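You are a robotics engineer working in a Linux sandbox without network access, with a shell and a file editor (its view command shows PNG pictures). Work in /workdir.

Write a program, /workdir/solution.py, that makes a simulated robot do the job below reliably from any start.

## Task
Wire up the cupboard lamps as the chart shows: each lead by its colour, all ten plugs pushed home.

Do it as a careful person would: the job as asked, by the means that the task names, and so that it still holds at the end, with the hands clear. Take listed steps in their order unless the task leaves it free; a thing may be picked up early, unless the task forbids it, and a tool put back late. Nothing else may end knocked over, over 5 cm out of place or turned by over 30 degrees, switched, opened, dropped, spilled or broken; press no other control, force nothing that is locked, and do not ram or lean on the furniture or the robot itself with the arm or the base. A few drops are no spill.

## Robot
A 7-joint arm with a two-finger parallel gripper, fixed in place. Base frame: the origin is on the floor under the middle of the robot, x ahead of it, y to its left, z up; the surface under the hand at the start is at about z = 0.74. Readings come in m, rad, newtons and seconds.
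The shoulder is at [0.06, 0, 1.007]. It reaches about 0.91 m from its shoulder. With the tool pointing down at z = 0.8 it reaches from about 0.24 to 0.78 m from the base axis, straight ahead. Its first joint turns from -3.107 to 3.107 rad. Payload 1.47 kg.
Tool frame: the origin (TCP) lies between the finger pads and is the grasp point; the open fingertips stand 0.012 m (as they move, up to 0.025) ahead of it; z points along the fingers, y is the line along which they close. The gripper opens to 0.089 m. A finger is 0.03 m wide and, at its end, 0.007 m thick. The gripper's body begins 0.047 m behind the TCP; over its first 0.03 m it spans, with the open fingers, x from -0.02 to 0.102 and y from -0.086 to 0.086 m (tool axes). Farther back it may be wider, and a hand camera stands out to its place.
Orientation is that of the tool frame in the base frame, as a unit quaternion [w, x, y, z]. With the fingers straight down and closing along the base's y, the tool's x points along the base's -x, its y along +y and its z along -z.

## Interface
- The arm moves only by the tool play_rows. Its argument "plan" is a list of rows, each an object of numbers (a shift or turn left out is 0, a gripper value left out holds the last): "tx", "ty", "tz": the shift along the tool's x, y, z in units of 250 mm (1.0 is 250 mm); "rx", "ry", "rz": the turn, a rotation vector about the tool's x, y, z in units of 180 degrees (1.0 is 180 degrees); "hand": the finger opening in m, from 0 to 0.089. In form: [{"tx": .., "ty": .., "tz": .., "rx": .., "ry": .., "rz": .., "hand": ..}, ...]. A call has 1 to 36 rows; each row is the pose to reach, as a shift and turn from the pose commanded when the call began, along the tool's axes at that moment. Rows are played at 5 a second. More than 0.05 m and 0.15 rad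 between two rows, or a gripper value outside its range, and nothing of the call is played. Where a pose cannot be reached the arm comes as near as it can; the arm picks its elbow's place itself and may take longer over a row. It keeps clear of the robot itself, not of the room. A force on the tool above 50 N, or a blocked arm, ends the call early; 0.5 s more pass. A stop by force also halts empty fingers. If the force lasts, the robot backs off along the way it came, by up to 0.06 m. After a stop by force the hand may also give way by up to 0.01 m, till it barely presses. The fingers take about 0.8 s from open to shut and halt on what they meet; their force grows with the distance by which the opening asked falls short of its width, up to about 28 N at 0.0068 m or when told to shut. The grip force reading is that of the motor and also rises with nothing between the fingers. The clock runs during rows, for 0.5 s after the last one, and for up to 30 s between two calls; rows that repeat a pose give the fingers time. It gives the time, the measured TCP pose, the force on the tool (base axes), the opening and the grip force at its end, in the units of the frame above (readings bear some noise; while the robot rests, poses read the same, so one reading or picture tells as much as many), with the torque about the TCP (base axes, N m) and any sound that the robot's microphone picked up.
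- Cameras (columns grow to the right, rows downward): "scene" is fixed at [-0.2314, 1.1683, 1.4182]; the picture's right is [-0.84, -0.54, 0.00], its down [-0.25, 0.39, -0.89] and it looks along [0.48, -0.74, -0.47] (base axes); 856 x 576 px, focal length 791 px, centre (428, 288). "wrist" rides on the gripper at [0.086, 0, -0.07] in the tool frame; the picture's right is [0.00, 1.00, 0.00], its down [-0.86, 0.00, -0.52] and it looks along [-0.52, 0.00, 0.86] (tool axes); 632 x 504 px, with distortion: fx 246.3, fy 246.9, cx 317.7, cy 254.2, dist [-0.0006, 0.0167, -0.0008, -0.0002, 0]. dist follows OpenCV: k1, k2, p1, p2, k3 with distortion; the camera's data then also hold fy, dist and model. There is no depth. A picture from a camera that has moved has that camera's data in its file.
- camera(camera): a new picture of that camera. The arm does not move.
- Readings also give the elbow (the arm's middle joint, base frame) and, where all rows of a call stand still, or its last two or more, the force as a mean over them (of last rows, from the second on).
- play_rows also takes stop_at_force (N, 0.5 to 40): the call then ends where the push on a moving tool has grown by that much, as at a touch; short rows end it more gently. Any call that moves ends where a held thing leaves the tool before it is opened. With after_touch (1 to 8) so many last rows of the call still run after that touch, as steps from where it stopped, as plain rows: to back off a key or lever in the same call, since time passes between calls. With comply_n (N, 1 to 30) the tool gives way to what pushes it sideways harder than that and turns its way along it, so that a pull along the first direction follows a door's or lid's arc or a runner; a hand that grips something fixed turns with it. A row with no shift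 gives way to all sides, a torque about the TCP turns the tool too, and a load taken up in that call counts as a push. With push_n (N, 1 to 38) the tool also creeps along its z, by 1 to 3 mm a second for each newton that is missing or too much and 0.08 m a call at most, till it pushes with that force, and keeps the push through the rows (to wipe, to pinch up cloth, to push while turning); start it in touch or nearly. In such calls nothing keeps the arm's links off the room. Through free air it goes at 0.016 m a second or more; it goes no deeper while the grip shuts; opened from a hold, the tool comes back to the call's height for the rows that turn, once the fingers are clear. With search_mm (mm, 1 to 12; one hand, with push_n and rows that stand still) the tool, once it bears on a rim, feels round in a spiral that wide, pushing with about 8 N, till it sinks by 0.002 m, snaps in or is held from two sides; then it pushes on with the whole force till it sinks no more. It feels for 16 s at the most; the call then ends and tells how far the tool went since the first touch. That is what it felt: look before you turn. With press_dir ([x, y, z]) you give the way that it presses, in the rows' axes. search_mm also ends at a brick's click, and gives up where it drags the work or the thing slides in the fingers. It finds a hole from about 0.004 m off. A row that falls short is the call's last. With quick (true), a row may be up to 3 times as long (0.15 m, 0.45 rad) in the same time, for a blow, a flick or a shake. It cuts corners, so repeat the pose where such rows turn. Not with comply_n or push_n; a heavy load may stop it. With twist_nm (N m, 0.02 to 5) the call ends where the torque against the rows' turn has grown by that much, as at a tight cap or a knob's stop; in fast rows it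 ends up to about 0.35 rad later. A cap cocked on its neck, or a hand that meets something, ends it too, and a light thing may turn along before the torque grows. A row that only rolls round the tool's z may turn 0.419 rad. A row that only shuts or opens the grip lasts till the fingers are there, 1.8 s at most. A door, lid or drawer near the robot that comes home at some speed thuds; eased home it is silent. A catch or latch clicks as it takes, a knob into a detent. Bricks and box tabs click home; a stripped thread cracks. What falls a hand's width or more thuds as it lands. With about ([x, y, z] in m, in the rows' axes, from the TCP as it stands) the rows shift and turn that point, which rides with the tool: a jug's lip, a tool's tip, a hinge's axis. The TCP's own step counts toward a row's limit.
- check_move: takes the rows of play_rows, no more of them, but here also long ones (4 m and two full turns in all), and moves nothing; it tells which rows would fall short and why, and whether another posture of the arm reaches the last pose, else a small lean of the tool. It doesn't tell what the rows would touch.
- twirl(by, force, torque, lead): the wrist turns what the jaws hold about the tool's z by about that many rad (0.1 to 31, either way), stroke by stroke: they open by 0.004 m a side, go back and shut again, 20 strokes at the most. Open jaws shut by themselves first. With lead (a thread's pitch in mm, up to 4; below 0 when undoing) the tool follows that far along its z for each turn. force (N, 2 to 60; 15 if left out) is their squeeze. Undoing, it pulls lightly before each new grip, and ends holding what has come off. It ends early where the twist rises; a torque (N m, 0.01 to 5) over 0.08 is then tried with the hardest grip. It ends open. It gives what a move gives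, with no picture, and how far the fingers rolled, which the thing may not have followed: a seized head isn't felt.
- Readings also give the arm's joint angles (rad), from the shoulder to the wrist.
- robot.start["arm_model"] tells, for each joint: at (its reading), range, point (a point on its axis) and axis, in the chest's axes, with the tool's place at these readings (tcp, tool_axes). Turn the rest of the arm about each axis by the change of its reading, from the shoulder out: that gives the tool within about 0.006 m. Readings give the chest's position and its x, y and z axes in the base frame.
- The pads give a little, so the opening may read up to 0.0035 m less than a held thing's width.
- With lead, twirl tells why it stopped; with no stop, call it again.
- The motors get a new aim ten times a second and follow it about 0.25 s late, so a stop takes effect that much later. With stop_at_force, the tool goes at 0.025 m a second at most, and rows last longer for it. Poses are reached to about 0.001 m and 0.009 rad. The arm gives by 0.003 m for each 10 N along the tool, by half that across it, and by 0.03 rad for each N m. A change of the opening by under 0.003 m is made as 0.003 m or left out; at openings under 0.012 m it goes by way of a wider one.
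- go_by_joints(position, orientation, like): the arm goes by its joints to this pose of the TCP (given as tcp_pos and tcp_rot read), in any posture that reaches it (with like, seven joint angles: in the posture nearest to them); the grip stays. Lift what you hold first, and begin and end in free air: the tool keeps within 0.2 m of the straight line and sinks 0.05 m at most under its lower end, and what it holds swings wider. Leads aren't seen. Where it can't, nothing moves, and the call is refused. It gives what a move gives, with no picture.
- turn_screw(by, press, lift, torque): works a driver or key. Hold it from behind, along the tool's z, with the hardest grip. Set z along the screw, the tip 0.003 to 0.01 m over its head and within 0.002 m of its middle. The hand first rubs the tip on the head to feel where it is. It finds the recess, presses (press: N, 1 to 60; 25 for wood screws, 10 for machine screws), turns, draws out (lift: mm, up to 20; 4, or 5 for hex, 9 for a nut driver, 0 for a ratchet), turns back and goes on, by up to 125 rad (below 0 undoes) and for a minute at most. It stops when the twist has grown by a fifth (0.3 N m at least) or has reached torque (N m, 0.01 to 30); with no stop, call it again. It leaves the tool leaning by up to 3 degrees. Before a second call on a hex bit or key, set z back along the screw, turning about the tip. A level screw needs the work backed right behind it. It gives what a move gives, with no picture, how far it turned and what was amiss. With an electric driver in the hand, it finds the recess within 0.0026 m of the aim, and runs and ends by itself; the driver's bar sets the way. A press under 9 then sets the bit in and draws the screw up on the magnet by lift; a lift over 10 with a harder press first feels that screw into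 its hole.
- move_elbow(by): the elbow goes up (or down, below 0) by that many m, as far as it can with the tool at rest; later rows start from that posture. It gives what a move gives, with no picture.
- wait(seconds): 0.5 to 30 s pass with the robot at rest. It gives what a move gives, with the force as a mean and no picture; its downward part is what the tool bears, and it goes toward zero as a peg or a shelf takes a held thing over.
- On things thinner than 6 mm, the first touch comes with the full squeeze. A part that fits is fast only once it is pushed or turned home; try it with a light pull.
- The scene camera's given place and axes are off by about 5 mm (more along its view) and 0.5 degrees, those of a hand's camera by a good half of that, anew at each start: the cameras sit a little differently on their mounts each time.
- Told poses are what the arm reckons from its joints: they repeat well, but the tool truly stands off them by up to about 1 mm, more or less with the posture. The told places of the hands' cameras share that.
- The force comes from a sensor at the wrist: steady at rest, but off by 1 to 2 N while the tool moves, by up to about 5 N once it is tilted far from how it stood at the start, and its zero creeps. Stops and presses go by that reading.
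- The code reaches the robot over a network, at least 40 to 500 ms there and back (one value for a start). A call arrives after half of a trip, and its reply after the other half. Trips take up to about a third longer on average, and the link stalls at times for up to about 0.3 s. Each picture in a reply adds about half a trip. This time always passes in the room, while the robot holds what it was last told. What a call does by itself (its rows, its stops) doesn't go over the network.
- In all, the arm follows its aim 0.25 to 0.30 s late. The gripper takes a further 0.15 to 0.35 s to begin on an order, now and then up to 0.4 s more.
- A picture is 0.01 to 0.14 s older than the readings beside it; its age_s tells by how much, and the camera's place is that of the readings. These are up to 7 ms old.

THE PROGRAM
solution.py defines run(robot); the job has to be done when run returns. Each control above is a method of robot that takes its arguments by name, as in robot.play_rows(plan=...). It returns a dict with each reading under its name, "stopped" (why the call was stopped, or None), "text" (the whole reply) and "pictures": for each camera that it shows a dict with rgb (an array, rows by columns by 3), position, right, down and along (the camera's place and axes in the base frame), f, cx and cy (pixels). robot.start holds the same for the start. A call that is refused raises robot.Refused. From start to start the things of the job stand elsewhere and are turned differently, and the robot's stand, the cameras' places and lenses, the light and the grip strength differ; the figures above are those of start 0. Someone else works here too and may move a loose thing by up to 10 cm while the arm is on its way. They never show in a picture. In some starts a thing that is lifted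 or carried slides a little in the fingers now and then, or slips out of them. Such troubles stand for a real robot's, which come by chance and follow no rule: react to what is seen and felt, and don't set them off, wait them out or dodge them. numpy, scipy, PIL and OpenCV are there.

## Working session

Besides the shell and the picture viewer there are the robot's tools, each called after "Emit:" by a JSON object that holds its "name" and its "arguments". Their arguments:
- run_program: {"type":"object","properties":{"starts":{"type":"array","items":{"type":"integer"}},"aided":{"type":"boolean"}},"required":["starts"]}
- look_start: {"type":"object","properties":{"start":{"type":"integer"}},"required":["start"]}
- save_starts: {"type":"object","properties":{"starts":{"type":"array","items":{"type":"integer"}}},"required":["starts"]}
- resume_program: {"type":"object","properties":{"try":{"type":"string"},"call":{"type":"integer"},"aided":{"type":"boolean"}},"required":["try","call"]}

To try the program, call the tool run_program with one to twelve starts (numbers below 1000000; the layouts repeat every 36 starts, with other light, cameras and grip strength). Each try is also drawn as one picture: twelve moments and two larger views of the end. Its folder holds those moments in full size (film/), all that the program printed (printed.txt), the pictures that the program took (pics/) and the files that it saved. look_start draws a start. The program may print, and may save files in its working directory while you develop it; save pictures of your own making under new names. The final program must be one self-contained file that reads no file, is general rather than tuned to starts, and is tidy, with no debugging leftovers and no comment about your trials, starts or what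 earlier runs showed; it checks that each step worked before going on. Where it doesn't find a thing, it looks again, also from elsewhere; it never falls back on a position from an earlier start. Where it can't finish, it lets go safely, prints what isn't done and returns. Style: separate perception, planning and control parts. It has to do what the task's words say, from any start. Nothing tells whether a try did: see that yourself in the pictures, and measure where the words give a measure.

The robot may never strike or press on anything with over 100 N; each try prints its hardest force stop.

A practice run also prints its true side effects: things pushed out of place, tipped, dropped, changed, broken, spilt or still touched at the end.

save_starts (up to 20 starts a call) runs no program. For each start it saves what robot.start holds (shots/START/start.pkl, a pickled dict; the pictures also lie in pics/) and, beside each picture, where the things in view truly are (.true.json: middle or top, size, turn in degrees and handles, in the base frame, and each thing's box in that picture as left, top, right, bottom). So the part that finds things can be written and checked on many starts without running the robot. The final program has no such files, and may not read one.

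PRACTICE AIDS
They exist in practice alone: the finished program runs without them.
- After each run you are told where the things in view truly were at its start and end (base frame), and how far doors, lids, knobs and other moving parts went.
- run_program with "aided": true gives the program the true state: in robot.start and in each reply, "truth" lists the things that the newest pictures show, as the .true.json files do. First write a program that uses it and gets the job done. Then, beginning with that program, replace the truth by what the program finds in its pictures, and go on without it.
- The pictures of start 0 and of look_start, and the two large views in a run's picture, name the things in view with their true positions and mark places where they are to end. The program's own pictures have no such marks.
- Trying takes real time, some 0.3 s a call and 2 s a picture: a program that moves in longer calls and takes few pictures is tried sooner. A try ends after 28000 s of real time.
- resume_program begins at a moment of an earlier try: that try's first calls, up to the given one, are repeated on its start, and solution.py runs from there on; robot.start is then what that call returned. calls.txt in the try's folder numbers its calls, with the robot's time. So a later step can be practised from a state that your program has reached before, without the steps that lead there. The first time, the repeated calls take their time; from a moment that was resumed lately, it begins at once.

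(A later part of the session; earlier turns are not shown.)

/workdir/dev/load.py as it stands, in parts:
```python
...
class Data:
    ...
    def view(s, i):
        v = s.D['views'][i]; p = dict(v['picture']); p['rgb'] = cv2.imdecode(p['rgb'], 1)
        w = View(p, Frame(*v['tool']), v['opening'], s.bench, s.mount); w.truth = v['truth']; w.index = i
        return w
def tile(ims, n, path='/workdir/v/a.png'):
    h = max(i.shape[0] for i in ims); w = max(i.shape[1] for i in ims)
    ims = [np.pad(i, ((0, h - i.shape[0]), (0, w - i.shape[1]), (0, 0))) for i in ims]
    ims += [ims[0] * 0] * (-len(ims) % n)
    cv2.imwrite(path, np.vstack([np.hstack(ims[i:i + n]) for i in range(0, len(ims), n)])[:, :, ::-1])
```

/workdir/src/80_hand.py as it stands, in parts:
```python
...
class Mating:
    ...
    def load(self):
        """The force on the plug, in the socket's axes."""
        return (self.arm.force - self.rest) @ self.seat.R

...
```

```bash
cd /workdir; for s in 5 24 32; do echo == $s; grep -E '^(\+|\*|!|> (find_plugs|plan_lay |approach|insert))' runs/030_start$s/log.txt | cut -c1-210 | head -70; done
```

```text
== 5
> find_plugs  -> [yellow F([0.5048, 0.3416, 0.7468] ypr[91.0, 0.0, 0.0]) m0.92, red F([0.5318, 0.0415, 0.7466] ypr[-89.0, -0.0, 0.0]) m0.92, red F([0.528, 0.2641, 0.7466] ypr[92.0, -0.0, -0.0]) m0.92, black F([
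> find_plugs  -> [blue F([0.7572, 0.4763, 0.7464] ypr[99.0, -0.0, -0.0]) m0.93, blue F([0.8368, -0.0573, 0.7467] ypr[-92.0, 0.0, 1.0]) m0.86]
* pinch blue 0.1765 chart [0.8478, 0.2588, 0.74] -100.0124
+ tcp [236.0, -8.0, 93.0] w 0.0016 shift -0.0005 [('blue', [-43, -80]), ('blue', [310, 36]), ('wiri', [2, 96])]
+ tcp [247.0, -8.0, 93.0] w 0.0016 shift 0.0044 [('blue', [-32, -78]), ('blue', [317, 42]), ('wiri', [9, 97])]
+ tcp [259.0, -8.0, 93.0] w 0.0016 shift 0.0103 [('blue', [-23, -75]), ('blue', [323, 48]), ('wiri', [16, 97])]
+ tcp [268.0, -8.0, 92.0] w 0.0016 shift 0.0184 [('blue', [-12, -72]), ('blue', [331, 56]), ('wiri', [23, 98])]
+ tcp [83.0, -43.0, 42.0] w 0.0016 shift -0.0015 [('blue', [-126, -129]), ('blue', [291, 66]), ('wiri', [-1, 92])]
+ tcp [72.0, -42.0, 42.0] w 0.0016 shift -0.0097 [('blue', [-130, -128]), ('blue', [280, 60]), ('wiri', [-9, 92])]
+ tcp [61.0, -42.0, 42.0] w 0.0016 shift -0.0203 [('blue', [-135, -129]), ('blue', [270, 56]), ('wiri', [-19, 92])]
+ tcp [247.0, -9.0, 93.0] w 0.0016 shift -0.013 [('blue', [-31, -84]), ('blue', [281, 61]), ('wiri', [-7, 98])]
+ tcp [258.0, -9.0, 94.0] w 0.0016 shift -0.0068 [('blue', [-20, -82]), ('blue', [287, 74]), ('wiri', [0, 101])]
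+ tcp [269.0, -9.0, 93.0] w 0.0016 shift 0.0002 [('blue', [-11, -79]), ('blue', [292, 85]), ('wiri', [8, 101])]
+ tcp [280.0, -9.0, 93.0] w 0.0016 shift 0.0093 [('blue', [0, -76]), ('blue', [297, 96]), ('wiri', [18, 101])]
+ tcp [291.0, -8.0, 93.0] w 0.0016 shift 0.0188 [('blue', [10, -74]), ('blue', [300, 106]), ('wiri', [27, 100])]
+ tcp [83.0, -43.0, 42.0] w 0.0016 shift -0.0034 [('blue', [-117, -126]), ('blue', [265, 92]), ('wiri', [1, 97])]
+ tcp [72.0, -43.0, 43.0] w 0.0016 shift -0.0121 [('blue', [-122, -127]), ('blue', [258, 83]), ('wiri', [-7, 96])]
+ tcp [61.0, -42.0, 43.0] w 0.0016 shift -0.0208 [('blue', [-125, -127]), ('blue', [254, 74]), ('wiri', [-14, 97])]
+ tcp [269.0, -9.0, 93.0] w 0.0016 shift -0.0085 [('blue', [-10, -82]), ('blue', [261, 87]), ('wiri', [0, 102])]
+ tcp [280.0, -9.0, 93.0] w 0.0016 shift -0.0022 [('blue', [1, -79]), ('blue', [263, 98]), ('wiri', [7, 103])]
+ tcp [291.0, -8.0, 93.0] w 0.0016 shift 0.0058 [('blue', [10, -77]), ('blue', [264, 110]), ('wiri', [16, 104])]
+ tcp [302.0, -9.0, 93.0] w 0.0016 shift 0.015 [('blue', [20, -74]), ('blue', [264, 118]), ('wiri', [25, 103])]
+ tcp [313.0, -9.0, 93.0] w 0.0016 shift 0.0261 [('blue', [32, -71]), ('blue', [264, 125]), ('wiri', [37, 102])]
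+ tcp [83.0, -42.0, 43.0] w 0.0016 shift 0.0021 [('blue', [-105, -124]), ('blue', [244, 100]), ('wiri', [10, 99])]
+ tcp [72.0, -42.0, 43.0] w 0.0016 shift -0.0054 [('blue', [-109, -126]), ('blue', [243, 91]), ('wiri', [2, 100])]
+ tcp [61.0, -43.0, 42.0] w 0.0016 shift -0.0153 [('blue', [-112, -126]), ('blue', [241, 81]), ('wiri', [-6, 100])]
+ tcp [51.0, -42.0, 42.0] w 0.0016 shift -0.0247 [('blue', [-115, -127]), ('blue', [238, 72]), ('wiri', [-14, 99])]
+ tcp [291.0, -9.0, 92.0] w 0.0016 shift -0.0034 [('blue', [11, -78]), ('blue', [251, 96]), ('wiri', [9, 105])]
+ tcp [301.0, -9.0, 93.0] w 0.0016 shift 0.0033 [('blue', [21, -75]), ('blue', [251, 105]), ('wiri', [16, 106])]
+ tcp [313.0, -9.0, 93.0] w 0.0016 shift 0.0113 [('blue', [31, -74]), ('blue', [251, 115]), ('wiri', [25, 106])]
+ tcp [323.0, -9.0, 93.0] w 0.0016 shift 0.0192 [('blue', [42, -71]), ('blue', [253, 120]), ('wiri', [33, 107])]
+ tcp [73.0, -43.0, 42.0] w 0.0016 shift -0.0067 [('blue', [-92, -123]), ('blue', [242, 91]), ('wiri', [6, 105])]
+ tcp [61.0, -43.0, 42.0] w 0.0016 shift -0.0156 [('blue', [-95, -124]), ('blue', [238, 83]), ('wiri', [-1, 104])]
+ tcp [51.0, -43.0, 42.0] w 0.0016 shift -0.0215 [('blue', [-97, -125]), ('blue', [236, 70]), ('wiri', [-10, 100])]
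+ tcp [302.0, -8.0, 93.0] w 0.0016 shift -0.0041 [('blue', [22, -76]), ('blue', [243, 91]), ('wiri', [8, 105])]
+ tcp [312.0, -9.0, 93.0] w 0.0016 shift 0.0022 [('blue', [32, -73]), ('blue', [242, 101]), ('wiri', [15, 107])]
+ tcp [324.0, -9.0, 93.0] w 0.0016 shift 0.0098 [('blue', [43, -71]), ('blue', [244, 108]), ('wiri', [24, 107])]
+ tcp [334.0, -9.0, 93.0] w 0.0016 shift 0.0171 [('blue', [53, -69]), ('blue', [251, 113]), ('wiri', [32, 107])]
+ tcp [72.0, -42.0, 42.0] w 0.0016 shift -0.0045 [('blue', [-80, -122]), ('blue', [239, 89]), ('wiri', [9, 106])]
+ tcp [61.0, -42.0, 42.0] w 0.0016 shift -0.0124 [('blue', [-82, -123]), ('blue', [235, 81]), ('wiri', [2, 106])]
+ tcp [50.0, -42.0, 42.0] w 0.0016 shift -0.0173 [('blue', [-85, -124]), ('blue', [233, 71]), ('wiri', [-5, 103])]
+ tcp [313.0, -9.0, 93.0] w 0.0016 shift -0.0042 [('blue', [34, -76]), ('blue', [230, 89]), ('wiri', [9, 106])]
+ tcp [324.0, -9.0, 93.0] w 0.0016 shift 0.0016 [('blue', [43, -73]), ('blue', [236, 96]), ('wiri', [16, 108])]
+ tcp [335.0, -9.0, 93.0] w 0.0016 shift 0.009 [('blue', [54, -72]), ('blue', [244, 101]), ('wiri', [24, 108])]
+ tcp [346.0, -9.0, 93.0] w 0.0016 shift 0.0165 [('blue', [65, -69]), ('blue', [251, 104]), ('wiri', [32, 108])]
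+ tcp [72.0, -42.0, 42.0] w 0.0016 shift -0.0003 [('blue', [-62, -120]), ('blue', [234, 87]), ('wiri', [14, 107])]
+ tcp [61.0, -42.0, 43.0] w 0.0016 shift -0.0093 [('blue', [-64, -122]), ('blue', [231, 80]), ('wiri', [6, 107])]
+ tcp [50.0, -43.0, 42.0] w 0.0016 shift -0.0143 [('blue', [-66, -123]), ('blue', [230, 68]), ('wiri', [0, 105])]
+ tcp [40.0, -43.0, 43.0] w 0.0016 shift -0.0208 [('blue', [-68, -124]), ('blue', [226, 58]), ('wiri', [-9, 100])]
+ tcp [323.0, -8.0, 92.0] w 0.0016 shift -0.0066 [('blue', [41, -65]), ('blue', [223, 79]), ('wiri', [5, 105])]
+ tcp [335.0, -8.0, 93.0] w 0.0016 shift -0.0009 [('blue', [49, -61]), ('blue', [230, 84]), ('wiri', [12, 106])]
+ tcp [345.0, -9.0, 93.0] w 0.0016 shift 0.0067 [('blue', [61, -58]), ('blue', [239, 90]), ('wiri', [21, 106])]
+ tcp [356.0, -9.0, 93.0] w 0.0016 shift 0.0146 [('blue', [70, -55]), ('blue', [247, 95]), ('wiri', [29, 107])]
+ tcp [367.0, -9.0, 93.0] w 0.0016 shift 0.0238 [('blue', [81, -53]), ('blue', [256, 97]), ('wiri', [38, 106])]
+ tcp [61.0, -42.0, 42.0] w 0.0016 shift -0.0027 [('blue', [-41, -121]), ('blue', [241, 70]), ('wiri', [11, 106])]
+ tcp [51.0, -42.0, 42.0] w 0.0016 shift -0.0109 [('blue', [237, 64]), ('wiri', [4, 105])]
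+ tcp [40.0, -42.0, 42.0] w 0.0016 shift -0.0162 [('blue', [230, 56]), ('wiri', [-3, 102])]
+ tcp [346.0, -8.0, 93.0] w 0.0016 shift 0.0007 [('blue', [68, -74]), ('blue', [233, 78]), ('wiri', [14, 107])]
+ tcp [357.0, -8.0, 93.0] w 0.0016 shift 0.0074 [('blue', [78, -72]), ('blue', [240, 83]), ('wiri', [22, 109])]
+ tcp [367.0, -9.0, 94.0] w 0.0016 shift 0.0158 [('blue', [87, -70]), ('blue', [250, 88]), ('wiri', [32, 109])]
+ tcp [378.0, -9.0, 93.0] w 0.0016 shift 0.0244 [('blue', [97, -68]), ('blue', [260, 91]), ('wiri', [40, 109])]
+ tcp [61.0, -42.0, 43.0] w 0.0016 shift 0.0042 [('blue', [241, 70]), ('wiri', [19, 107])]
+ tcp [50.0, -42.0, 42.0] w 0.0016 shift -0.0039 [('blue', [238, 61]), ('wiri', [11, 108])]
+ tcp [39.0, -43.0, 43.0] w 0.0016 shift -0.0109 [('blue', [232, 52]), ('wiri', [4, 105])]
+ tcp [28.0, -43.0, 42.0] w 0.0016 shift -0.0161 [('blue', [232, 42]), ('wiri', [-3, 102])]
+ tcp [357.0, -9.0, 93.0] w 0.0016 shift 0.0024 [('blue', [75, -66]), ('blue', [233, 68]), ('wiri', [15, 107])]
+ tcp [367.0, -9.0, 94.0] w 0.0016 shift 0.0099 [('blue', [86, -62]), ('blue', [242, 72]), ('wiri', [24, 107])]
+ tcp [378.0, -9.0, 94.0] w 0.0016 shift 0.0171 [('blue', [96, -59]), ('blue', [250, 77]), ('wiri', [32, 107])]
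+ tcp [50.0, -43.0, 42.0] w 0.0016 shift -0.0 [('blue', [232, 61]), ('wiri', [14, 107])]
+ tcp [40.0, -43.0, 42.0] w 0.0016 shift -0.0078 [('blue', [229, 55]), ('wiri', [7, 107])]
== 24
> find_plugs  -> [red F([0.3966, 0.0998, 0.7466] ypr[-89.0, 0.0, 0.0]) m0.93, yellow F([0.405, -0.1145, 0.746] ypr[-91.0, 0.0, 0.0]) m0.93, yellow F([0.4098, 0.2582, 0.7467] ypr[91.0, 0.0, -0.0]) m0.93, red F([
> find_plugs  -> [blue F([0.5967, -0.0673, 0.7463] ypr[-97.0, -0.0, 0.0]) m0.94, blue F([0.6845, 0.4616, 0.7464] ypr[58.0, -0.0, -1.0]) m0.93]
* pinch blue -0.1988 chart [0.6676, 0.2038, 0.74] -84.5611
+ tcp [-261.0, -14.0, 104.0] w 0.0022 shift -0.0148 [('blue', [-241, 71]), ('blue', [73, -58]), ('wiri', [-13, 97])]
+ tcp [-272.0, -14.0, 104.0] w 0.0022 shift -0.0239 [('blue', [-242, 76]), ('blue', [62, -55]), ('wiri', [-22, 97])]
+ tcp [-85.0, -33.0, 45.0] w 0.0022 shift 0.0048 [('blue', [-231, 39]), ('wiri', [3, 95])]
+ tcp [-74.0, -33.0, 45.0] w 0.0022 shift 0.0049 [('blue', [-233, 27]), ('wiri', [3, 95])]
+ tcp [-64.0, -33.0, 45.0] w 0.0022 shift 0.005 [('blue', [-234, 11]), ('wiri', [3, 95])]
+ tcp [-52.0, -33.0, 45.0] w 0.0022 shift 0.0045 [('blue', [-226, 0]), ('wiri', [3, 95])]
+ tcp [-41.0, -33.0, 45.0] w 0.0022 shift 0.0078 [('blue', [-225, -13]), ('wiri', [6, 94])]
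+ tcp [-30.0, -32.0, 45.0] w 0.0022 shift 0.0174 [('blue', [-214, -18]), ('wiri', [14, 94])]
+ tcp [-260.0, -14.0, 104.0] w 0.0019 shift 0.0147 [('blue', [-282, 75]), ('blue', [73, -56]), ('wiri', [14, 94])]
+ tcp [-272.0, -14.0, 104.0] w 0.0019 shift 0.0146 [('blue', [-285, 78]), ('blue', [62, -54]), ('wiri', [14, 94])]
+ tcp [-283.0, -13.0, 104.0] w 0.0019 shift 0.0155 [('blue', [-286, 78]), ('blue', [50, -53]), ('wiri', [14, 94])]
+ tcp [-293.0, -14.0, 104.0] w 0.0019 shift 0.0167 [('blue', [-289, 78]), ('blue', [40, -51]), ('wiri', [14, 94])]
+ tcp [-304.0, -14.0, 103.0] w 0.0019 shift 0.0166 [('blue', [-295, 77]), ('blue', [30, -49]), ('wiri', [14, 94])]
+ tcp [-315.0, -13.0, 103.0] w 0.0019 shift 0.0164 [('blue', [-303, 75]), ('blue', [19, -48]), ('wiri', [14, 94])]
+ tcp [-327.0, -14.0, 104.0] w 0.0019 shift 0.0157 [('blue', [-313, 73]), ('blue', [7, -46]), ('wiri', [14, 94])]
+ tcp [-337.0, -13.0, 104.0] w 0.0019 shift 0.0153 [('blue', [-321, 71]), ('blue', [-2, -45]), ('wiri', [14, 94])]
+ tcp [-348.0, -14.0, 104.0] w 0.0019 shift 0.0048 [('blue', [-331, 69]), ('blue', [-13, -43]), ('wiri', [14, 94])]
+ tcp [-359.0, -14.0, 104.0] w 0.0019 shift 0.0044 [('blue', [-340, 67]), ('blue', [-24, -41]), ('wiri', [14, 94])]
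+ tcp [-370.0, -14.0, 103.0] w 0.0019 shift 0.0067 [('blue', [-348, 67]), ('blue', [-36, -39]), ('wiri', [14, 94])]
+ tcp [-381.0, -14.0, 103.0] w 0.0019 shift 0.0066 [('blue', [-359, 65]), ('blue', [-45, -39]), ('wiri', [14, 94])]
+ tcp [-52.0, -33.0, 45.0] w 0.0015 shift 0.0184 [('blue', [-223, 6]), ('blue', [-21, -43]), ('wiri', [14, 94])]
+ tcp [-261.0, -15.0, 104.0] w 0.0015 shift 0.0143 [('blue', [-274, 74]), ('blue', [-19, -44]), ('wiri', [14, 94])]
+ tcp [-271.0, -14.0, 104.0] w 0.0015 shift 0.0147 [('blue', [-276, 75]), ('blue', [-19, -44]), ('wiri', [14, 94])]
+ tcp [-283.0, -14.0, 104.0] w 0.0011 shift 0.0157 [('blue', [-279, 74]), ('blue', [-19, -44]), ('wiri', [14, 94])]
+ tcp [-294.0, -14.0, 104.0] w 0.0011 shift 0.0163 [('blue', [-287, 71]), ('blue', [-19, -44]), ('wiri', [14, 94])]
+ tcp [-305.0, -14.0, 104.0] w 0.0011 shift 0.0166 [('blue', [-294, 67]), ('blue', [-19, -44]), ('wiri', [14, 94])]
+ tcp [-315.0, -14.0, 103.0] w 0.0011 shift 0.0162 [('blue', [-303, 63]), ('blue', [-22, -44]), ('wiri', [14, 94])]
+ tcp [-327.0, -14.0, 104.0] w 0.0011 shift 0.0152 [('blue', [-312, 60]), ('blue', [-28, -42]), ('wiri', [14, 94])]
+ tcp [-338.0, -14.0, 103.0] w 0.0007 shift 0.0151 [('blue', [-312, 60]), ('blue', [-37, -40]), ('wiri', [14, 94])]
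+ tcp [-348.0, -13.0, 104.0] w 0.0007 shift 0.0048 [('blue', [-314, 59]), ('blue', [-51, -40]), ('wiri', [14, 94])]
+ tcp [-359.0, -14.0, 103.0] w 0.0007 shift 0.0043 [('blue', [-321, 57]), ('blue', [-60, -38]), ('wiri', [14, 94])]
+ tcp [-370.0, -14.0, 104.0] w 0.0007 shift 0.0065 [('blue', [-331, 54]), ('blue', [-72, -37]), ('wiri', [14, 94])]
+ tcp [-381.0, -13.0, 104.0] w 0.0007 shift 0.0065 [('blue', [-340, 51]), ('blue', [-82, -35]), ('wiri', [14, 94])]
+ tcp [-74.0, -33.0, 46.0] w 0.0007 shift 0.0191 [('blue', [-232, 26]), ('blue', [-75, -42]), ('wiri', [14, 94])]
+ tcp [-261.0, -14.0, 103.0] w 0.0007 shift 0.014 [('blue', [-277, 59]), ('blue', [-68, -41]), ('wiri', [14, 94])]
+ tcp [-272.0, -14.0, 103.0] w 0.0007 shift 0.0147 [('blue', [-279, 60]), ('blue', [-68, -41]), ('wiri', [14, 94])]
+ tcp [-283.0, -14.0, 104.0] w 0.0007 shift 0.0155 [('blue', [-279, 60]), ('blue', [-68, -41]), ('wiri', [14, 94])]
+ tcp [-294.0, -14.0, 104.0] w 0.0007 shift 0.0162 [('blue', [-279, 60]), ('blue', [-69, -41]), ('wiri', [14, 94])]
+ tcp [-305.0, -13.0, 104.0] w 0.0007 shift 0.0162 [('blue', [-282, 58]), ('blue', [-70, -41]), ('wiri', [14, 94])]
+ tcp [-316.0, -13.0, 103.0] w 0.0007 shift 0.016 [('blue', [-286, 56]), ('blue', [-78, -40]), ('wiri', [14, 94])]
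+ tcp [-326.0, -14.0, 104.0] w 0.0007 shift 0.015 [('blue', [-295, 52]), ('blue', [-88, -39]), ('wiri', [14, 94])]
+ tcp [-337.0, -14.0, 103.0] w 0.0007 shift 0.0153 [('blue', [-303, 47]), ('blue', [-97, -39]), ('wiri', [14, 94])]
+ tcp [-348.0, -13.0, 103.0] w 0.0007 shift 0.005 [('blue', [-311, 43]), ('blue', [-108, -38]), ('wiri', [14, 94])]
+ tcp [-359.0, -14.0, 103.0] w 0.0007 shift 0.0046 [('blue', [-320, 40]), ('blue', [-119, -36]), ('wiri', [14, 94])]
+ tcp [-370.0, -13.0, 104.0] w 0.0007 shift 0.0072 [('blue', [-330, 36]), ('blue', [-129, -37]), ('wiri', [14, 94])]
+ tcp [-381.0, -13.0, 103.0] w 0.0007 shift 0.0067 [('blue', [-340, 34]), ('blue', [-140, -35]), ('wiri', [14, 94])]
+ tcp [-85.0, -34.0, 45.0] w 0.0007 shift 0.0193 [('blue', [-237, 37]), ('blue', [-123, -49]), ('wiri', [14, 94])]
+ tcp [-261.0, -15.0, 104.0] w 0.0007 shift 0.0144 [('blue', [-275, 69]), ('blue', [-120, -49]), ('wiri', [14, 94])]
+ tcp [-271.0, -14.0, 103.0] w 0.0007 shift 0.0147 [('blue', [-277, 70]), ('blue', [-120, -49]), ('wiri', [14, 94])]
+ tcp [-283.0, -15.0, 104.0] w 0.0007 shift 0.0154 [('blue', [-279, 70]), ('blue', [-120, -49]), ('wiri', [14, 94])]
+ tcp [-294.0, -14.0, 104.0] w 0.0007 shift 0.0161 [('blue', [-282, 69]), ('blue', [-120, -49]), ('wiri', [14, 94])]
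+ tcp [-305.0, -14.0, 104.0] w 0.0007 shift 0.0162 [('blue', [-282, 70]), ('blue', [-121, -49]), ('wiri', [14, 94])]
+ tcp [-316.0, -14.0, 104.0] w 0.0007 shift 0.0164 [('blue', [-282, 70]), ('blue', [-121, -49]), ('wiri', [14, 94])]
+ tcp [-326.0, -14.0, 103.0] w 0.0007 shift 0.0151 [('blue', [-295, 64]), ('blue', [-121, -48]), ('wiri', [14, 94])]
+ tcp [-338.0, -14.0, 104.0] w 0.0007 shift 0.0155 [('blue', [-305, 60]), ('blue', [-121, -48]), ('wiri', [14, 94])]
+ tcp [-348.0, -14.0, 104.0] w 0.0007 shift 0.0058 [('blue', [-313, 55]), ('blue', [-121, -48]), ('wiri', [14, 94])]
+ tcp [-359.0, -14.0, 103.0] w 0.0007 shift 0.0046 [('blue', [-324, 50]), ('blue', [-122, -48]), ('wiri', [14, 94])]
+ tcp [-370.0, -14.0, 104.0] w 0.0007 shift 0.0073 [('blue', [-333, 46]), ('blue', [-123, -48]), ('wiri', [14, 94])]
+ tcp [-381.0, -13.0, 103.0] w 0.0007 shift 0.0066 [('blue', [-344, 41]), ('blue', [-128, -46]), ('wiri', [14, 94])]
+ tcp [-85.0, -32.0, 45.0] w 0.0007 shift -0.0886 [('blue', [-235, 39]), ('blue', [-125, -51]), ('wiri', [14, 94])]
! step  SETBACK the chart is hidden or is being dragged away
> find_plugs  -> [yellow F([0.4051, -0.1143, 0.7462] ypr[-91.0, -0.0, 0.0]) m0.94, red F([0.3851, 0.3221, 0.7464] ypr[94.0, 0.0, -0.0]) m0.93, red F([0.3966, 0.0996, 0.7466] ypr[-89.0, -1.0, 0.0]) m0.92, yellow
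> find_plugs  -> [blue F([0.6811, 0.4367, 0.7463] ypr[46.0, -0.0, -1.0]) m0.95, blue F([0.6057, 0.3228, 0.7466] ypr[-64.0, 0.0, 1.0]) m0.75]
* pinch blue None chart [0.6688, 0.1852, 0.74] -81.0611
> plan_lay blue -> R(splitter A [F([0.6031, 0.3282, 0.8746] ypr[-64.0, 0.0, 180.0]), F([0.5933, 0.3644, 1.4084] ypr[-0.0, -74.0, 180.0])] [F([0.3309, -0.2465, 1.4084] ypr[-0.0, -74.0, 180.0]), F([0.3309, -0.246
> approach blue F([0.6057, 0.3228, 0.7466] ypr[-64.0, 0.0, 1.0]) m0.75 -> G(F([0.6025, 0.3278, 0.7699] ypr[-63.0, 0.0, 180.0]) c1.3)
> plan_lay blue -> R(splitter A [F([0.6025, 0.3279, 0.875] ypr[-63.0, -0.0, 180.0]), F([0.5929, 0.3642, 1.4084] ypr[-0.0, -74.0, 180.0])] [F([0.3305, -0.2465, 1.4084] ypr[-0.0, -74.0, 180.0]), F([0.3305, -0.246
== 32
> find_plugs  -> [yellow F([0.3924, -0.1583, 0.7463] ypr[-86.0, 0.0, -0.0]) m0.94, red F([0.4427, -0.1237, 0.746] ypr[-90.0, 0.0, -0.0]) m0.94, red F([0.441, 0.0996, 0.7463] ypr[90.0, -0.0, -0.0]) m0.92, yellow
> find_plugs  -> [blue F([0.6205, 0.443, 0.7463] ypr[100.0, -0.0, -0.0]) m0.93]
* pinch blue 0.1371 chart [0.6841, 0.325, 0.74] -99.4747
+ tcp [195.0, -5.0, 92.0] w 0.0027 shift 0.0145 [('blue', [48, -27]), ('blue', [397, 84]), ('wiri', [22, 98])]
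+ tcp [205.0, -5.0, 92.0] w 0.0027 shift 0.0223 [('blue', [58, -23]), ('blue', [398, 85]), ('wiri', [29, 97])]
+ tcp [41.0, -33.0, 44.0] w 0.0027 shift -0.0018 [('blue', [-119, -25]), ('blue', [389, 99]), ('wiri', [2, 89])]
+ tcp [31.0, -33.0, 44.0] w 0.0027 shift -0.0096 [('blue', [-128, -23]), ('blue', [381, 97]), ('wiri', [-6, 89])]
+ tcp [19.0, -33.0, 45.0] w 0.0027 shift -0.0187 [('blue', [-140, -22]), ('blue', [371, 93]), ('wiri', [-14, 88])]
+ tcp [194.0, -6.0, 92.0] w 0.0024 shift 0.0003 [('blue', [46, -13]), ('blue', [367, 79]), ('wiri', [6, 94])]
+ tcp [205.0, -5.0, 92.0] w 0.0024 shift 0.0087 [('blue', [56, -10]), ('blue', [368, 81]), ('wiri', [15, 95])]
+ tcp [217.0, -5.0, 92.0] w 0.0024 shift 0.0169 [('blue', [67, -8]), ('blue', [369, 82]), ('wiri', [24, 95])]
+ tcp [41.0, -33.0, 46.0] w 0.0024 shift -0.0013 [('blue', [-117, -12]), ('blue', [375, 99]), ('wiri', [4, 92])]
+ tcp [30.0, -33.0, 45.0] w 0.0024 shift -0.009 [('blue', [-126, -9]), ('blue', [373, 98]), ('wiri', [-4, 91])]
+ tcp [20.0, -34.0, 45.0] w 0.0024 shift -0.017 [('blue', [-137, -8]), ('blue', [368, 97]), ('wiri', [-11, 90])]
+ tcp [194.0, -5.0, 91.0] w 0.002 shift -0.0082 [('blue', [45, -15]), ('blue', [365, 81]), ('wiri', [-3, 94])]
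+ tcp [206.0, -5.0, 91.0] w 0.002 shift -0.0011 [('blue', [57, -12]), ('blue', [365, 82]), ('wiri', [5, 95])]
+ tcp [217.0, -5.0, 92.0] w 0.002 shift 0.0065 [('blue', [68, -10]), ('blue', [368, 83]), ('wiri', [13, 96])]
+ tcp [228.0, -4.0, 92.0] w 0.002 shift 0.0155 [('blue', [79, -9]), ('blue', [370, 84]), ('wiri', [23, 97])]
+ tcp [239.0, -5.0, 92.0] w 0.002 shift 0.0252 [('blue', [89, -7]), ('blue', [372, 85]), ('wiri', [33, 97])]
+ tcp [41.0, -34.0, 45.0] w 0.002 shift 0.0014 [('blue', [-116, -12]), ('blue', [378, 98]), ('wiri', [7, 92])]
+ tcp [30.0, -33.0, 45.0] w 0.002 shift -0.0069 [('blue', [-126, -9]), ('blue', [374, 98]), ('wiri', [-1, 92])]
+ tcp [19.0, -33.0, 44.0] w 0.002 shift -0.0157 [('blue', [-137, -8]), ('blue', [365, 95]), ('wiri', [-9, 92])]
+ tcp [8.0, -33.0, 45.0] w 0.002 shift -0.0252 [('blue', [-148, -7]), ('blue', [356, 92]), ('wiri', [-17, 91])]
+ tcp [216.0, -5.0, 92.0] w 0.0017 shift -0.008 [('blue', [67, -15]), ('blue', [357, 78]), ('wiri', [-1, 97])]
+ tcp [227.0, -4.0, 92.0] w 0.0017 shift -0.0015 [('blue', [78, -13]), ('blue', [358, 79]), ('wiri', [6, 98])]
+ tcp [238.0, -5.0, 92.0] w 0.0017 shift 0.006 [('blue', [89, -11]), ('blue', [359, 80]), ('wiri', [15, 99])]
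+ tcp [250.0, -5.0, 92.0] w 0.0017 shift 0.0158 [('blue', [101, -9]), ('blue', [359, 81]), ('wiri', [24, 98])]
+ tcp [260.0, -5.0, 92.0] w 0.0017 shift 0.0253 [('blue', [110, -6]), ('blue', [360, 82]), ('wiri', [34, 99])]
+ tcp [30.0, -34.0, 45.0] w 0.0014 shift -0.003 [('blue', [-126, -10]), ('blue', [374, 100]), ('wiri', [5, 95])]
+ tcp [19.0, -33.0, 45.0] w 0.0014 shift -0.0111 [('blue', [-137, -8]), ('blue', [368, 98]), ('wiri', [-3, 94])]
+ tcp [9.0, -33.0, 45.0] w 0.0014 shift -0.0205 [('blue', [-147, -6]), ('blue', [358, 94]), ('wiri', [-11, 93])]
+ tcp [239.0, -5.0, 93.0] w 0.0007 shift -0.0124 [('blue', [90, -19]), ('blue', [352, 79]), ('wiri', [-6, 95])]
+ tcp [250.0, -5.0, 92.0] w 0.0007 shift -0.0074 [('blue', [100, -19]), ('blue', [351, 80]), ('wiri', [0, 96])]
+ tcp [260.0, -4.0, 93.0] w 0.0007 shift -0.0016 [('blue', [111, -17]), ('blue', [351, 81]), ('wiri', [6, 98])]
+ tcp [272.0, -5.0, 92.0] w 0.0007 shift 0.0056 [('blue', [122, -16]), ('blue', [351, 82]), ('wiri', [14, 99])]
+ tcp [282.0, -5.0, 92.0] w 0.0007 shift 0.0129 [('blue', [133, -15]), ('blue', [352, 83]), ('wiri', [22, 99])]
+ tcp [294.0, -5.0, 91.0] w 0.0007 shift 0.0208 [('blue', [144, -15]), ('blue', [354, 84]), ('wiri', [30, 99])]
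! step  SETBACK the pinched cord was lost or could not be moved
> find_plugs  -> [yellow F([0.3924, -0.1582, 0.7463] ypr[-86.0, -0.0, -0.0]) m0.95, red F([0.4427, -0.1228, 0.7462] ypr[-90.0, 0.0, -0.0]) m0.93, yellow F([0.3615, 0.2133, 0.7464] ypr[95.0, -0.0, -0.0]) m0.92, 
> find_plugs  -> [blue F([0.6907, 0.4505, 0.7465] ypr[85.0, -1.0, -3.0]) m0.92]
* pinch blue None chart [0.686, 0.3228, 0.74] -101.9747
! step  SETBACK no plug that can be taken is in sight
> find_plugs  -> [yellow F([0.3926, -0.1584, 0.7465] ypr[-86.0, 0.0, -0.0]) m0.93, red F([0.4413, 0.0995, 0.7468] ypr[89.0, 0.0, -1.0]) m0.93, red F([0.4429, -0.1241, 0.7467] ypr[-90.0, 0.0, 0.0]) m0.93, yellow
> find_plugs  -> [blue F([0.6907, 0.4502, 0.7469] ypr[84.0, 0.0, -1.0]) m0.90]
* pinch blue None chart [0.6857, 0.323, 0.74] -101.9747
! step  SETBACK no plug that can be taken is in sight
> find_plugs  -> [yellow F([0.3924, -0.1583, 0.7462] ypr[-86.0, 0.0, -0.0]) m0.94, red F([0.4428, -0.1235, 0.7461] ypr[-90.0, 0.0, 0.0]) m0.93, yellow F([0.3619, 0.2133, 0.7467] ypr[95.0, -0.0, 0.0]) m0.91, red
> find_plugs  -> [blue F([0.6907, 0.4504, 0.7469] ypr[85.0, -0.0, -1.0]) m0.91]
* pinch blue None chart [0.6859, 0.3228, 0.74] -101.9747
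! step  SETBACK no plug that can be taken is in sight
> find_plugs  -> [yellow F([0.3923, -0.1582, 0.7464] ypr[-86.0, -0.0, -0.0]) m0.95, red F([0.4427, -0.1227, 0.7464] ypr[-90.0, 0.0, 0.0]) m0.93, yellow F([0.3616, 0.2133, 0.7463] ypr[95.0, -0.0, 0.0]) m0.91, re
> find_plugs  -> [blue F([0.6906, 0.4504, 0.7464] ypr[85.0, -1.0, -3.0]) m0.91]
* pinch blue None chart [0.6859, 0.323, 0.74] -101.9747
! step  SETBACK no plug that can be taken is in sight
> find_plugs  -> [yellow F([0.3615, 0.2135, 0.7467] ypr[96.0, 0.0, 0.0]) m0.93, red F([0.4413, 0.0997, 0.7466] ypr[90.0, 0.0, -0.0]) m0.92, yellow F([0.3927, -0.1581, 0.7464] ypr[-86.0, 0.0, -0.0]) m0.92, red F
> find_plugs  -> [blue F([0.6907, 0.4504, 0.7469] ypr[84.0, 0.0, -1.0]) m0.91]
* pinch blue None chart [0.6865, 0.3243, 0.74] -101.9747
! step  SETBACK no plug that can be taken is in sight
> find_plugs  -> [yellow F([0.3925, -0.1582, 0.7461] ypr[-86.0, 0.0, -0.0]) m0.94, red F([0.4429, -0.1235, 0.7459] ypr[-90.0, 0.0, -0.0]) m0.94, yellow F([0.3618, 0.2134, 0.7468] ypr[95.0, -0.0, 0.0]) m0.92, re
> find_plugs  -> [blue F([0.6907, 0.4505, 0.7469] ypr[85.0, -0.0, -1.0]) m0.91]
* pinch blue None chart [0.6862, 0.3239, 0.74] -101.9747
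! step  SETBACK no plug that can be taken is in sight
```

```bash
cd /workdir && cat dev/load.py | head -40; grep -n "view" runs/030_start32/log.txt | tail -12 | tr '\n' ' '; ls runs/030_start32 runs/030_start32/pics | head -20; grep -E '^(\*|!)' runs/030_start5/log.txt runs/030_start24/log.txt | cut -c1-200; grep -E '^\+' runs/030_start5/log.txt | tail -8 | cut -c1-150
```

```text
import glob, pickle
exec(''.join(open(f).read() for f in sorted(glob.glob('/workdir/src/*.py'))))
np.set_printoptions(precision=4, suppress=True, linewidth=170)
class Data:
    def __init__(s, d):
        D = pickle.load(open(d + '/data.pkl', 'rb')); s.D = D; s.extra = D['extra']; s.mount = D['mount']
        s.bench = Bench(); s.bench.rail = D['rail'] and Frame(*D['rail']); s.bench.chart = D['chart'] and Frame(*D['chart']); s.bench.top = D['top']
    def view(s, i):
        v = s.D['views'][i]; p = dict(v['picture']); p['rgb'] = cv2.imdecode(p['rgb'], 1)
        w = View(p, Frame(*v['tool']), v['opening'], s.bench, s.mount); w.truth = v['truth']; w.index = i
        return w
def tile(ims, n, path='/workdir/v/a.png'):
    h = max(i.shape[0] for i in ims); w = max(i.shape[1] for i in ims)
    ims = [np.pad(i, ((0, h - i.shape[0]), (0, w - i.shape[1]), (0, 0))) for i in ims]
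    ims += [ims[0] * 0] * (-len(ims) % n)
    cv2.imwrite(path, np.vstack([np.hstack(ims[i:i + n]) for i in range(0, len(ims), n)])[:, :, ::-1])
279:  #252 view 75 284:  #254 view 76 286:  #256 view 77 288:  #258 view 78 290:  #260 view 79 294:  #262 view 80 296:  #264 view 81 298:  #266 view 82 300:  #268 view 83 302:  #270 view 84 304:  #272 view 85 306:  #274 view 86 runs/030_start32:
calls.txt
data.pkl
film
film.png
log.txt
pics
printed.txt
solution.py

runs/030_start32/pics:
000_scene.json
000_scene.png
000_wrist.json
000_wrist.png
004_wrist.json
004_wrist.png
006_wrist.json
006_wrist.png
009_wrist.json
runs/030_start5/log.txt:* pinch blue 0.1765 chart [0.8478, 0.2588, 0.74] -100.0124
runs/030_start5/log.txt:! step  SETBACK the pinched cord was lost or could not be moved
runs/030_start5/log.txt:* pinch blue None chart [0.8558, 0.2532, 0.74] -104.5124
runs/030_start24/log.txt:* pinch blue -0.1988 chart [0.6676, 0.2038, 0.74] -84.5611
runs/030_start24/log.txt:! step  SETBACK the chart is hidden or is being dragged away
runs/030_start24/log.txt:* pinch blue None chart [0.6688, 0.1852, 0.74] -81.0611
runs/030_start24/log.txt:! step  SETBACK the lead could not be moved on
runs/030_start24/log.txt:* pinch blue None chart [0.6687, 0.1848, 0.74] -81.0611
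+ tcp [389.0, -8.0, 93.0] w 0.0013 shift 0.0039 [('blue', [112, -71]), ('blue', [236, 54]), ('wiri', [18, 108])]
+ tcp [400.0, -9.0, 93.0] w 0.0013 shift 0.0113 [('blue', [123, -70]), ('blue', [245, 59]), ('wiri', [26, 108])]
+ tcp [39.0, -42.0, 43.0] w 0.0005 shift 0.0005 [('blue', [234, 50]), ('wiri', [15, 108])]
+ tcp [29.0, -43.0, 42.0] w 0.0005 shift -0.0066 [('blue', [229, 44]), ('wiri', [9, 108])]
+ tcp [17.0, -43.0, 43.0] w 0.0005 shift -0.0137 [('blue', [227, 27]), ('wiri', [1, 106])]
+ tcp [7.0, -42.0, 43.0] w 0.0005 shift -0.0139 [('blue', [228, 12]), ('wiri', [1, 106])]
+ tcp [-4.0, -42.0, 43.0] w 0.0005 shift -0.014 [('blue', [197, -22]), ('wiri', [1, 106])]
+ tcp [-15.0, -42.0, 43.0] w 0.0005 shift -0.014 [('blue', [189, -22]), ('wiri', [1, 106])]
```

```bash
cd /workdir && cat > /tmp/v.py <<'EOF'
exec(open('/workdir/dev/load.py').read())
d=Data('runs/030_start32')
tile([d.view(i).rgb for i in (83,84,85,86)],2)
EOF
python3 /tmp/v.py; sed -n '/SETBACK the chart is hidden/,$p' runs/030_start24/log.txt | grep -n -B6 -A3 "could not be moved on" | cut -c1-260 | head -30
```

```text
45-  #227 view 34
46-> plan_lay blue -> R(splitter A [F([0.6025, 0.3279, 0.875] ypr[-63.0, -0.0, 180.0]), F([0.5929, 0.3642, 1.4084] ypr[-0.0, -74.0, 180.0])] [F([0.3305, -0.2465, 1.4084] ypr[-0.0, -74.0, 180.0]), F([0.3305, -0.2465, 1.3148] ypr[-0.0, -74.0, 180.0]), F([0.4442,
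47-  #228 play 4 {'stop_at_force': 12.0} t 326.7 [0.6024, 0.3281, 0.875] ypr [-62.7, -0.1, -0.1] F [0.0, -0.3, 0.1] w 0.0133 q [0.5, 0.6, -0.0, 1.4, 0.0, 1.1, 1.6] 
48-  #229 play 28 {'stop_at_force': 12.0} t 348.8 [0.5918, 0.363, 1.4087] ypr [-0.6, -74.4, 0.6] F [2.1, -0.1, -0.6] w 0.0129 q [0.9, 0.1, -0.1, 1.2, -1.0, 0.9, 1.1] 
49-  #230 play 36  t 356.6 [0.3948, -0.0941, 1.4071] ypr [-0.6, -74.3, 0.6] F [2.3, 0.1, -0.7] w 0.0129 q [0.9, -1.2, -0.4, 2.1, -1.0, 1.0, 0.5] 
50-  #231 play 19  t 360.9 [0.3451, -0.2041, 1.4036] ypr [7.5, -73.6, -7.9] F [2.1, 0.2, -0.2] w 0.0129 q [0.8, -1.3, -0.5, 2.0, -0.9, 1.1, 0.1] ['the forearm leant on something, up to 75 N', 'hardest press of base, trunk or arm so far: 75 N', 'stops so far: 1
51:! step  SETBACK the lead could not be moved on
52-  #232 play 32 {'stop_at_force': 12.0} t 386.5 [0.5919, 0.3643, 1.4091] ypr [-0.9, -74.5, 0.9] F [2.1, 0.1, -0.8] w 0.0129 q [0.7, 0.1, 0.1, 1.2, -1.1, 0.9, 1.1] ['hardest press of base, trunk or arm so far: 75 N', 'stops so far: 1']
53-  #233 play 28 {'stop_at_force': 12.0} t 408.6 [0.6026, 0.3278, 0.8751] ypr [-62.7, 0.2, -0.1] F [-0.1, 0.0, 0.2] w 0.0133 q [0.4, 0.7, 0.2, 1.4, -0.1, 1.1, 1.7] ['hardest press of base, trunk or arm so far: 75 N', 'stops so far: 1']
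54-  #234 play 4 {'stop_at_force': 12.0} t 411.4 [0.6024, 0.328, 0.8257] ypr [-62.7, 0.1, -0.1] F [-0.2, -0.1, 0.1] w 0.0129 q [0.4, 0.7, 0.2, 1.4, -0.1, 1.0, 1.7] ['hardest press of base, trunk or arm so far: 75 N', 'stops so far: 1']
```

View /workdir/v/a.png

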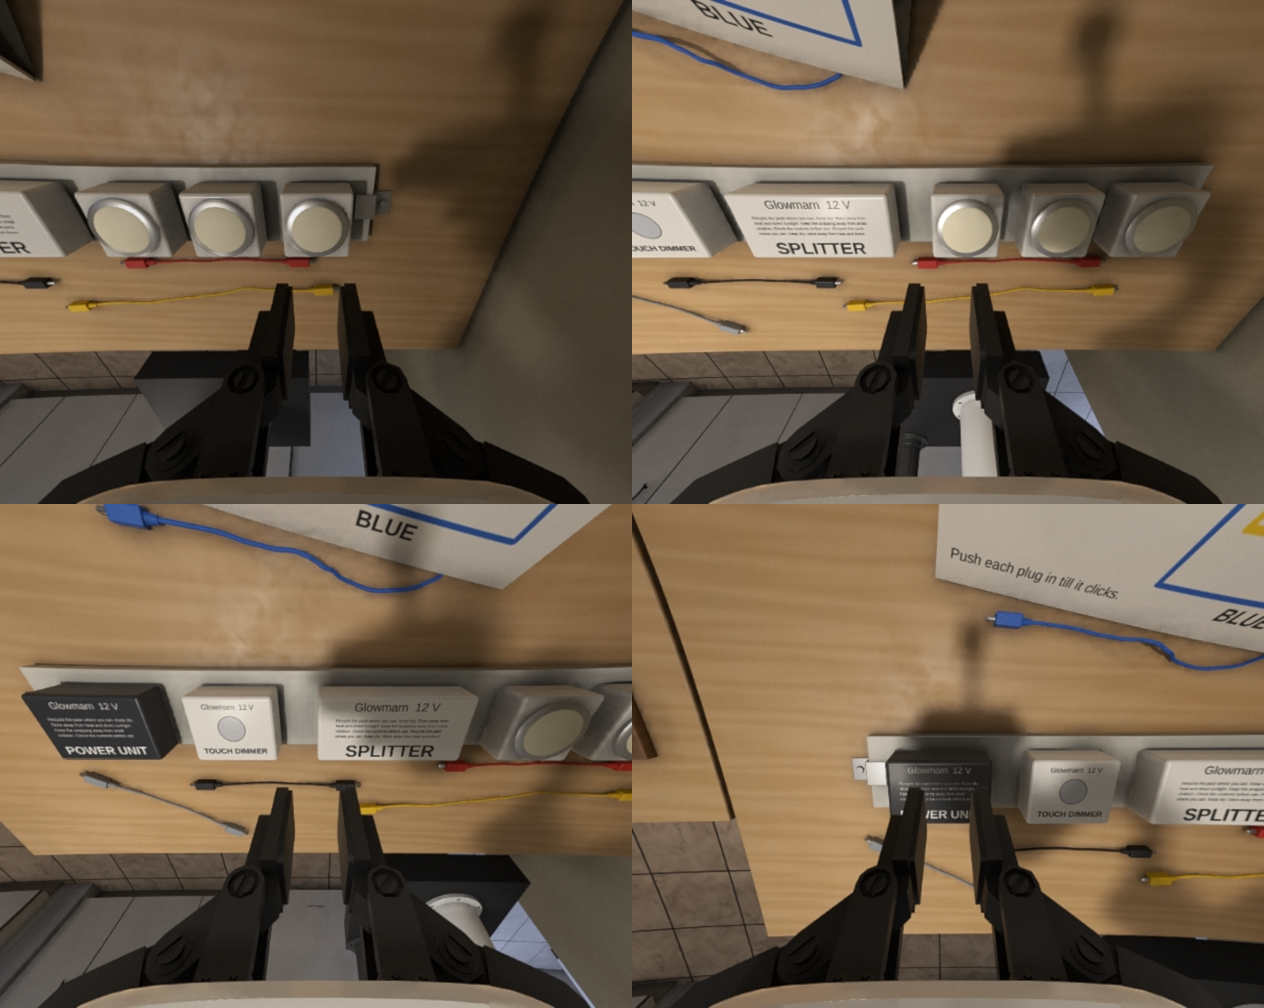

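View /workdir/runs/030_start24/film.png

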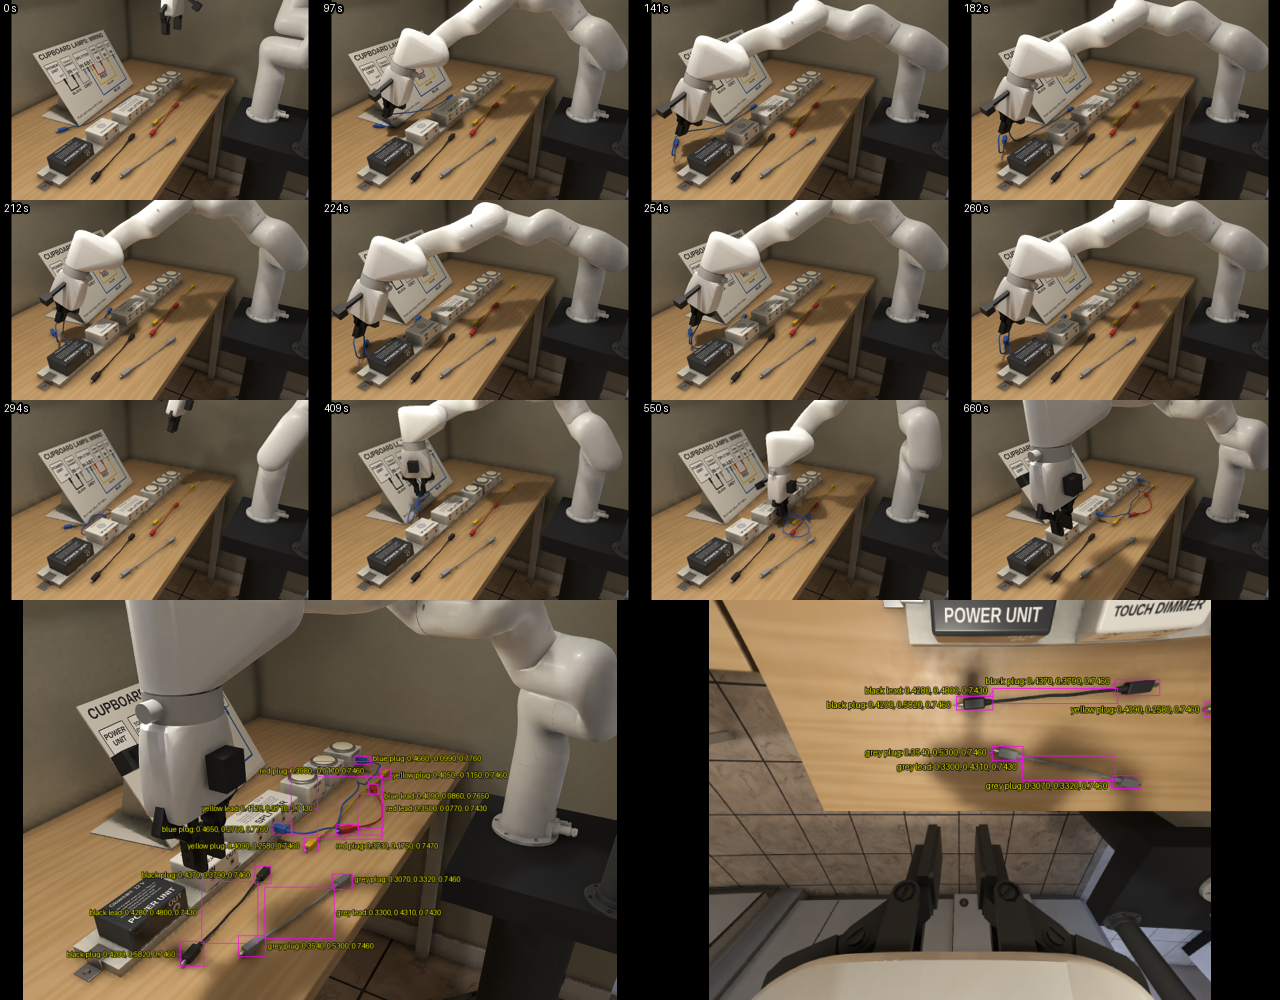

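```bash
cd /workdir; grep -l "leant" runs/*/log.txt; grep -n "#231" runs/030_start24/log.txt | cut -c1-600; cat runs/030_start24/printed.txt
```

```text
runs/030_start24/log.txt
246:  #231 play 19  t 360.9 [0.3451, -0.2041, 1.4036] ypr [7.5, -73.6, -7.9] F [2.1, 0.2, -0.2] w 0.0129 q [0.8, -1.3, -0.5, 2.0, -0.9, 1.1, 0.1] ['the forearm leant on something, up to 75 N', 'hardest press of base, trunk or arm so far: 75 N', 'stops so far: 1', 'stopped in row 12: the arm was blocked (forearm on something outside); the commanded pose is now the measured one']
Setback with blue: the chart is hidden or is being dragged away.
Setback with blue: the lead could not be moved on.
Not done: no plug is home in power unit OUT, dimmer IN, dimmer OUT, splitter IN, splitter B, splitter C, sink lamp, rack lamp.
```

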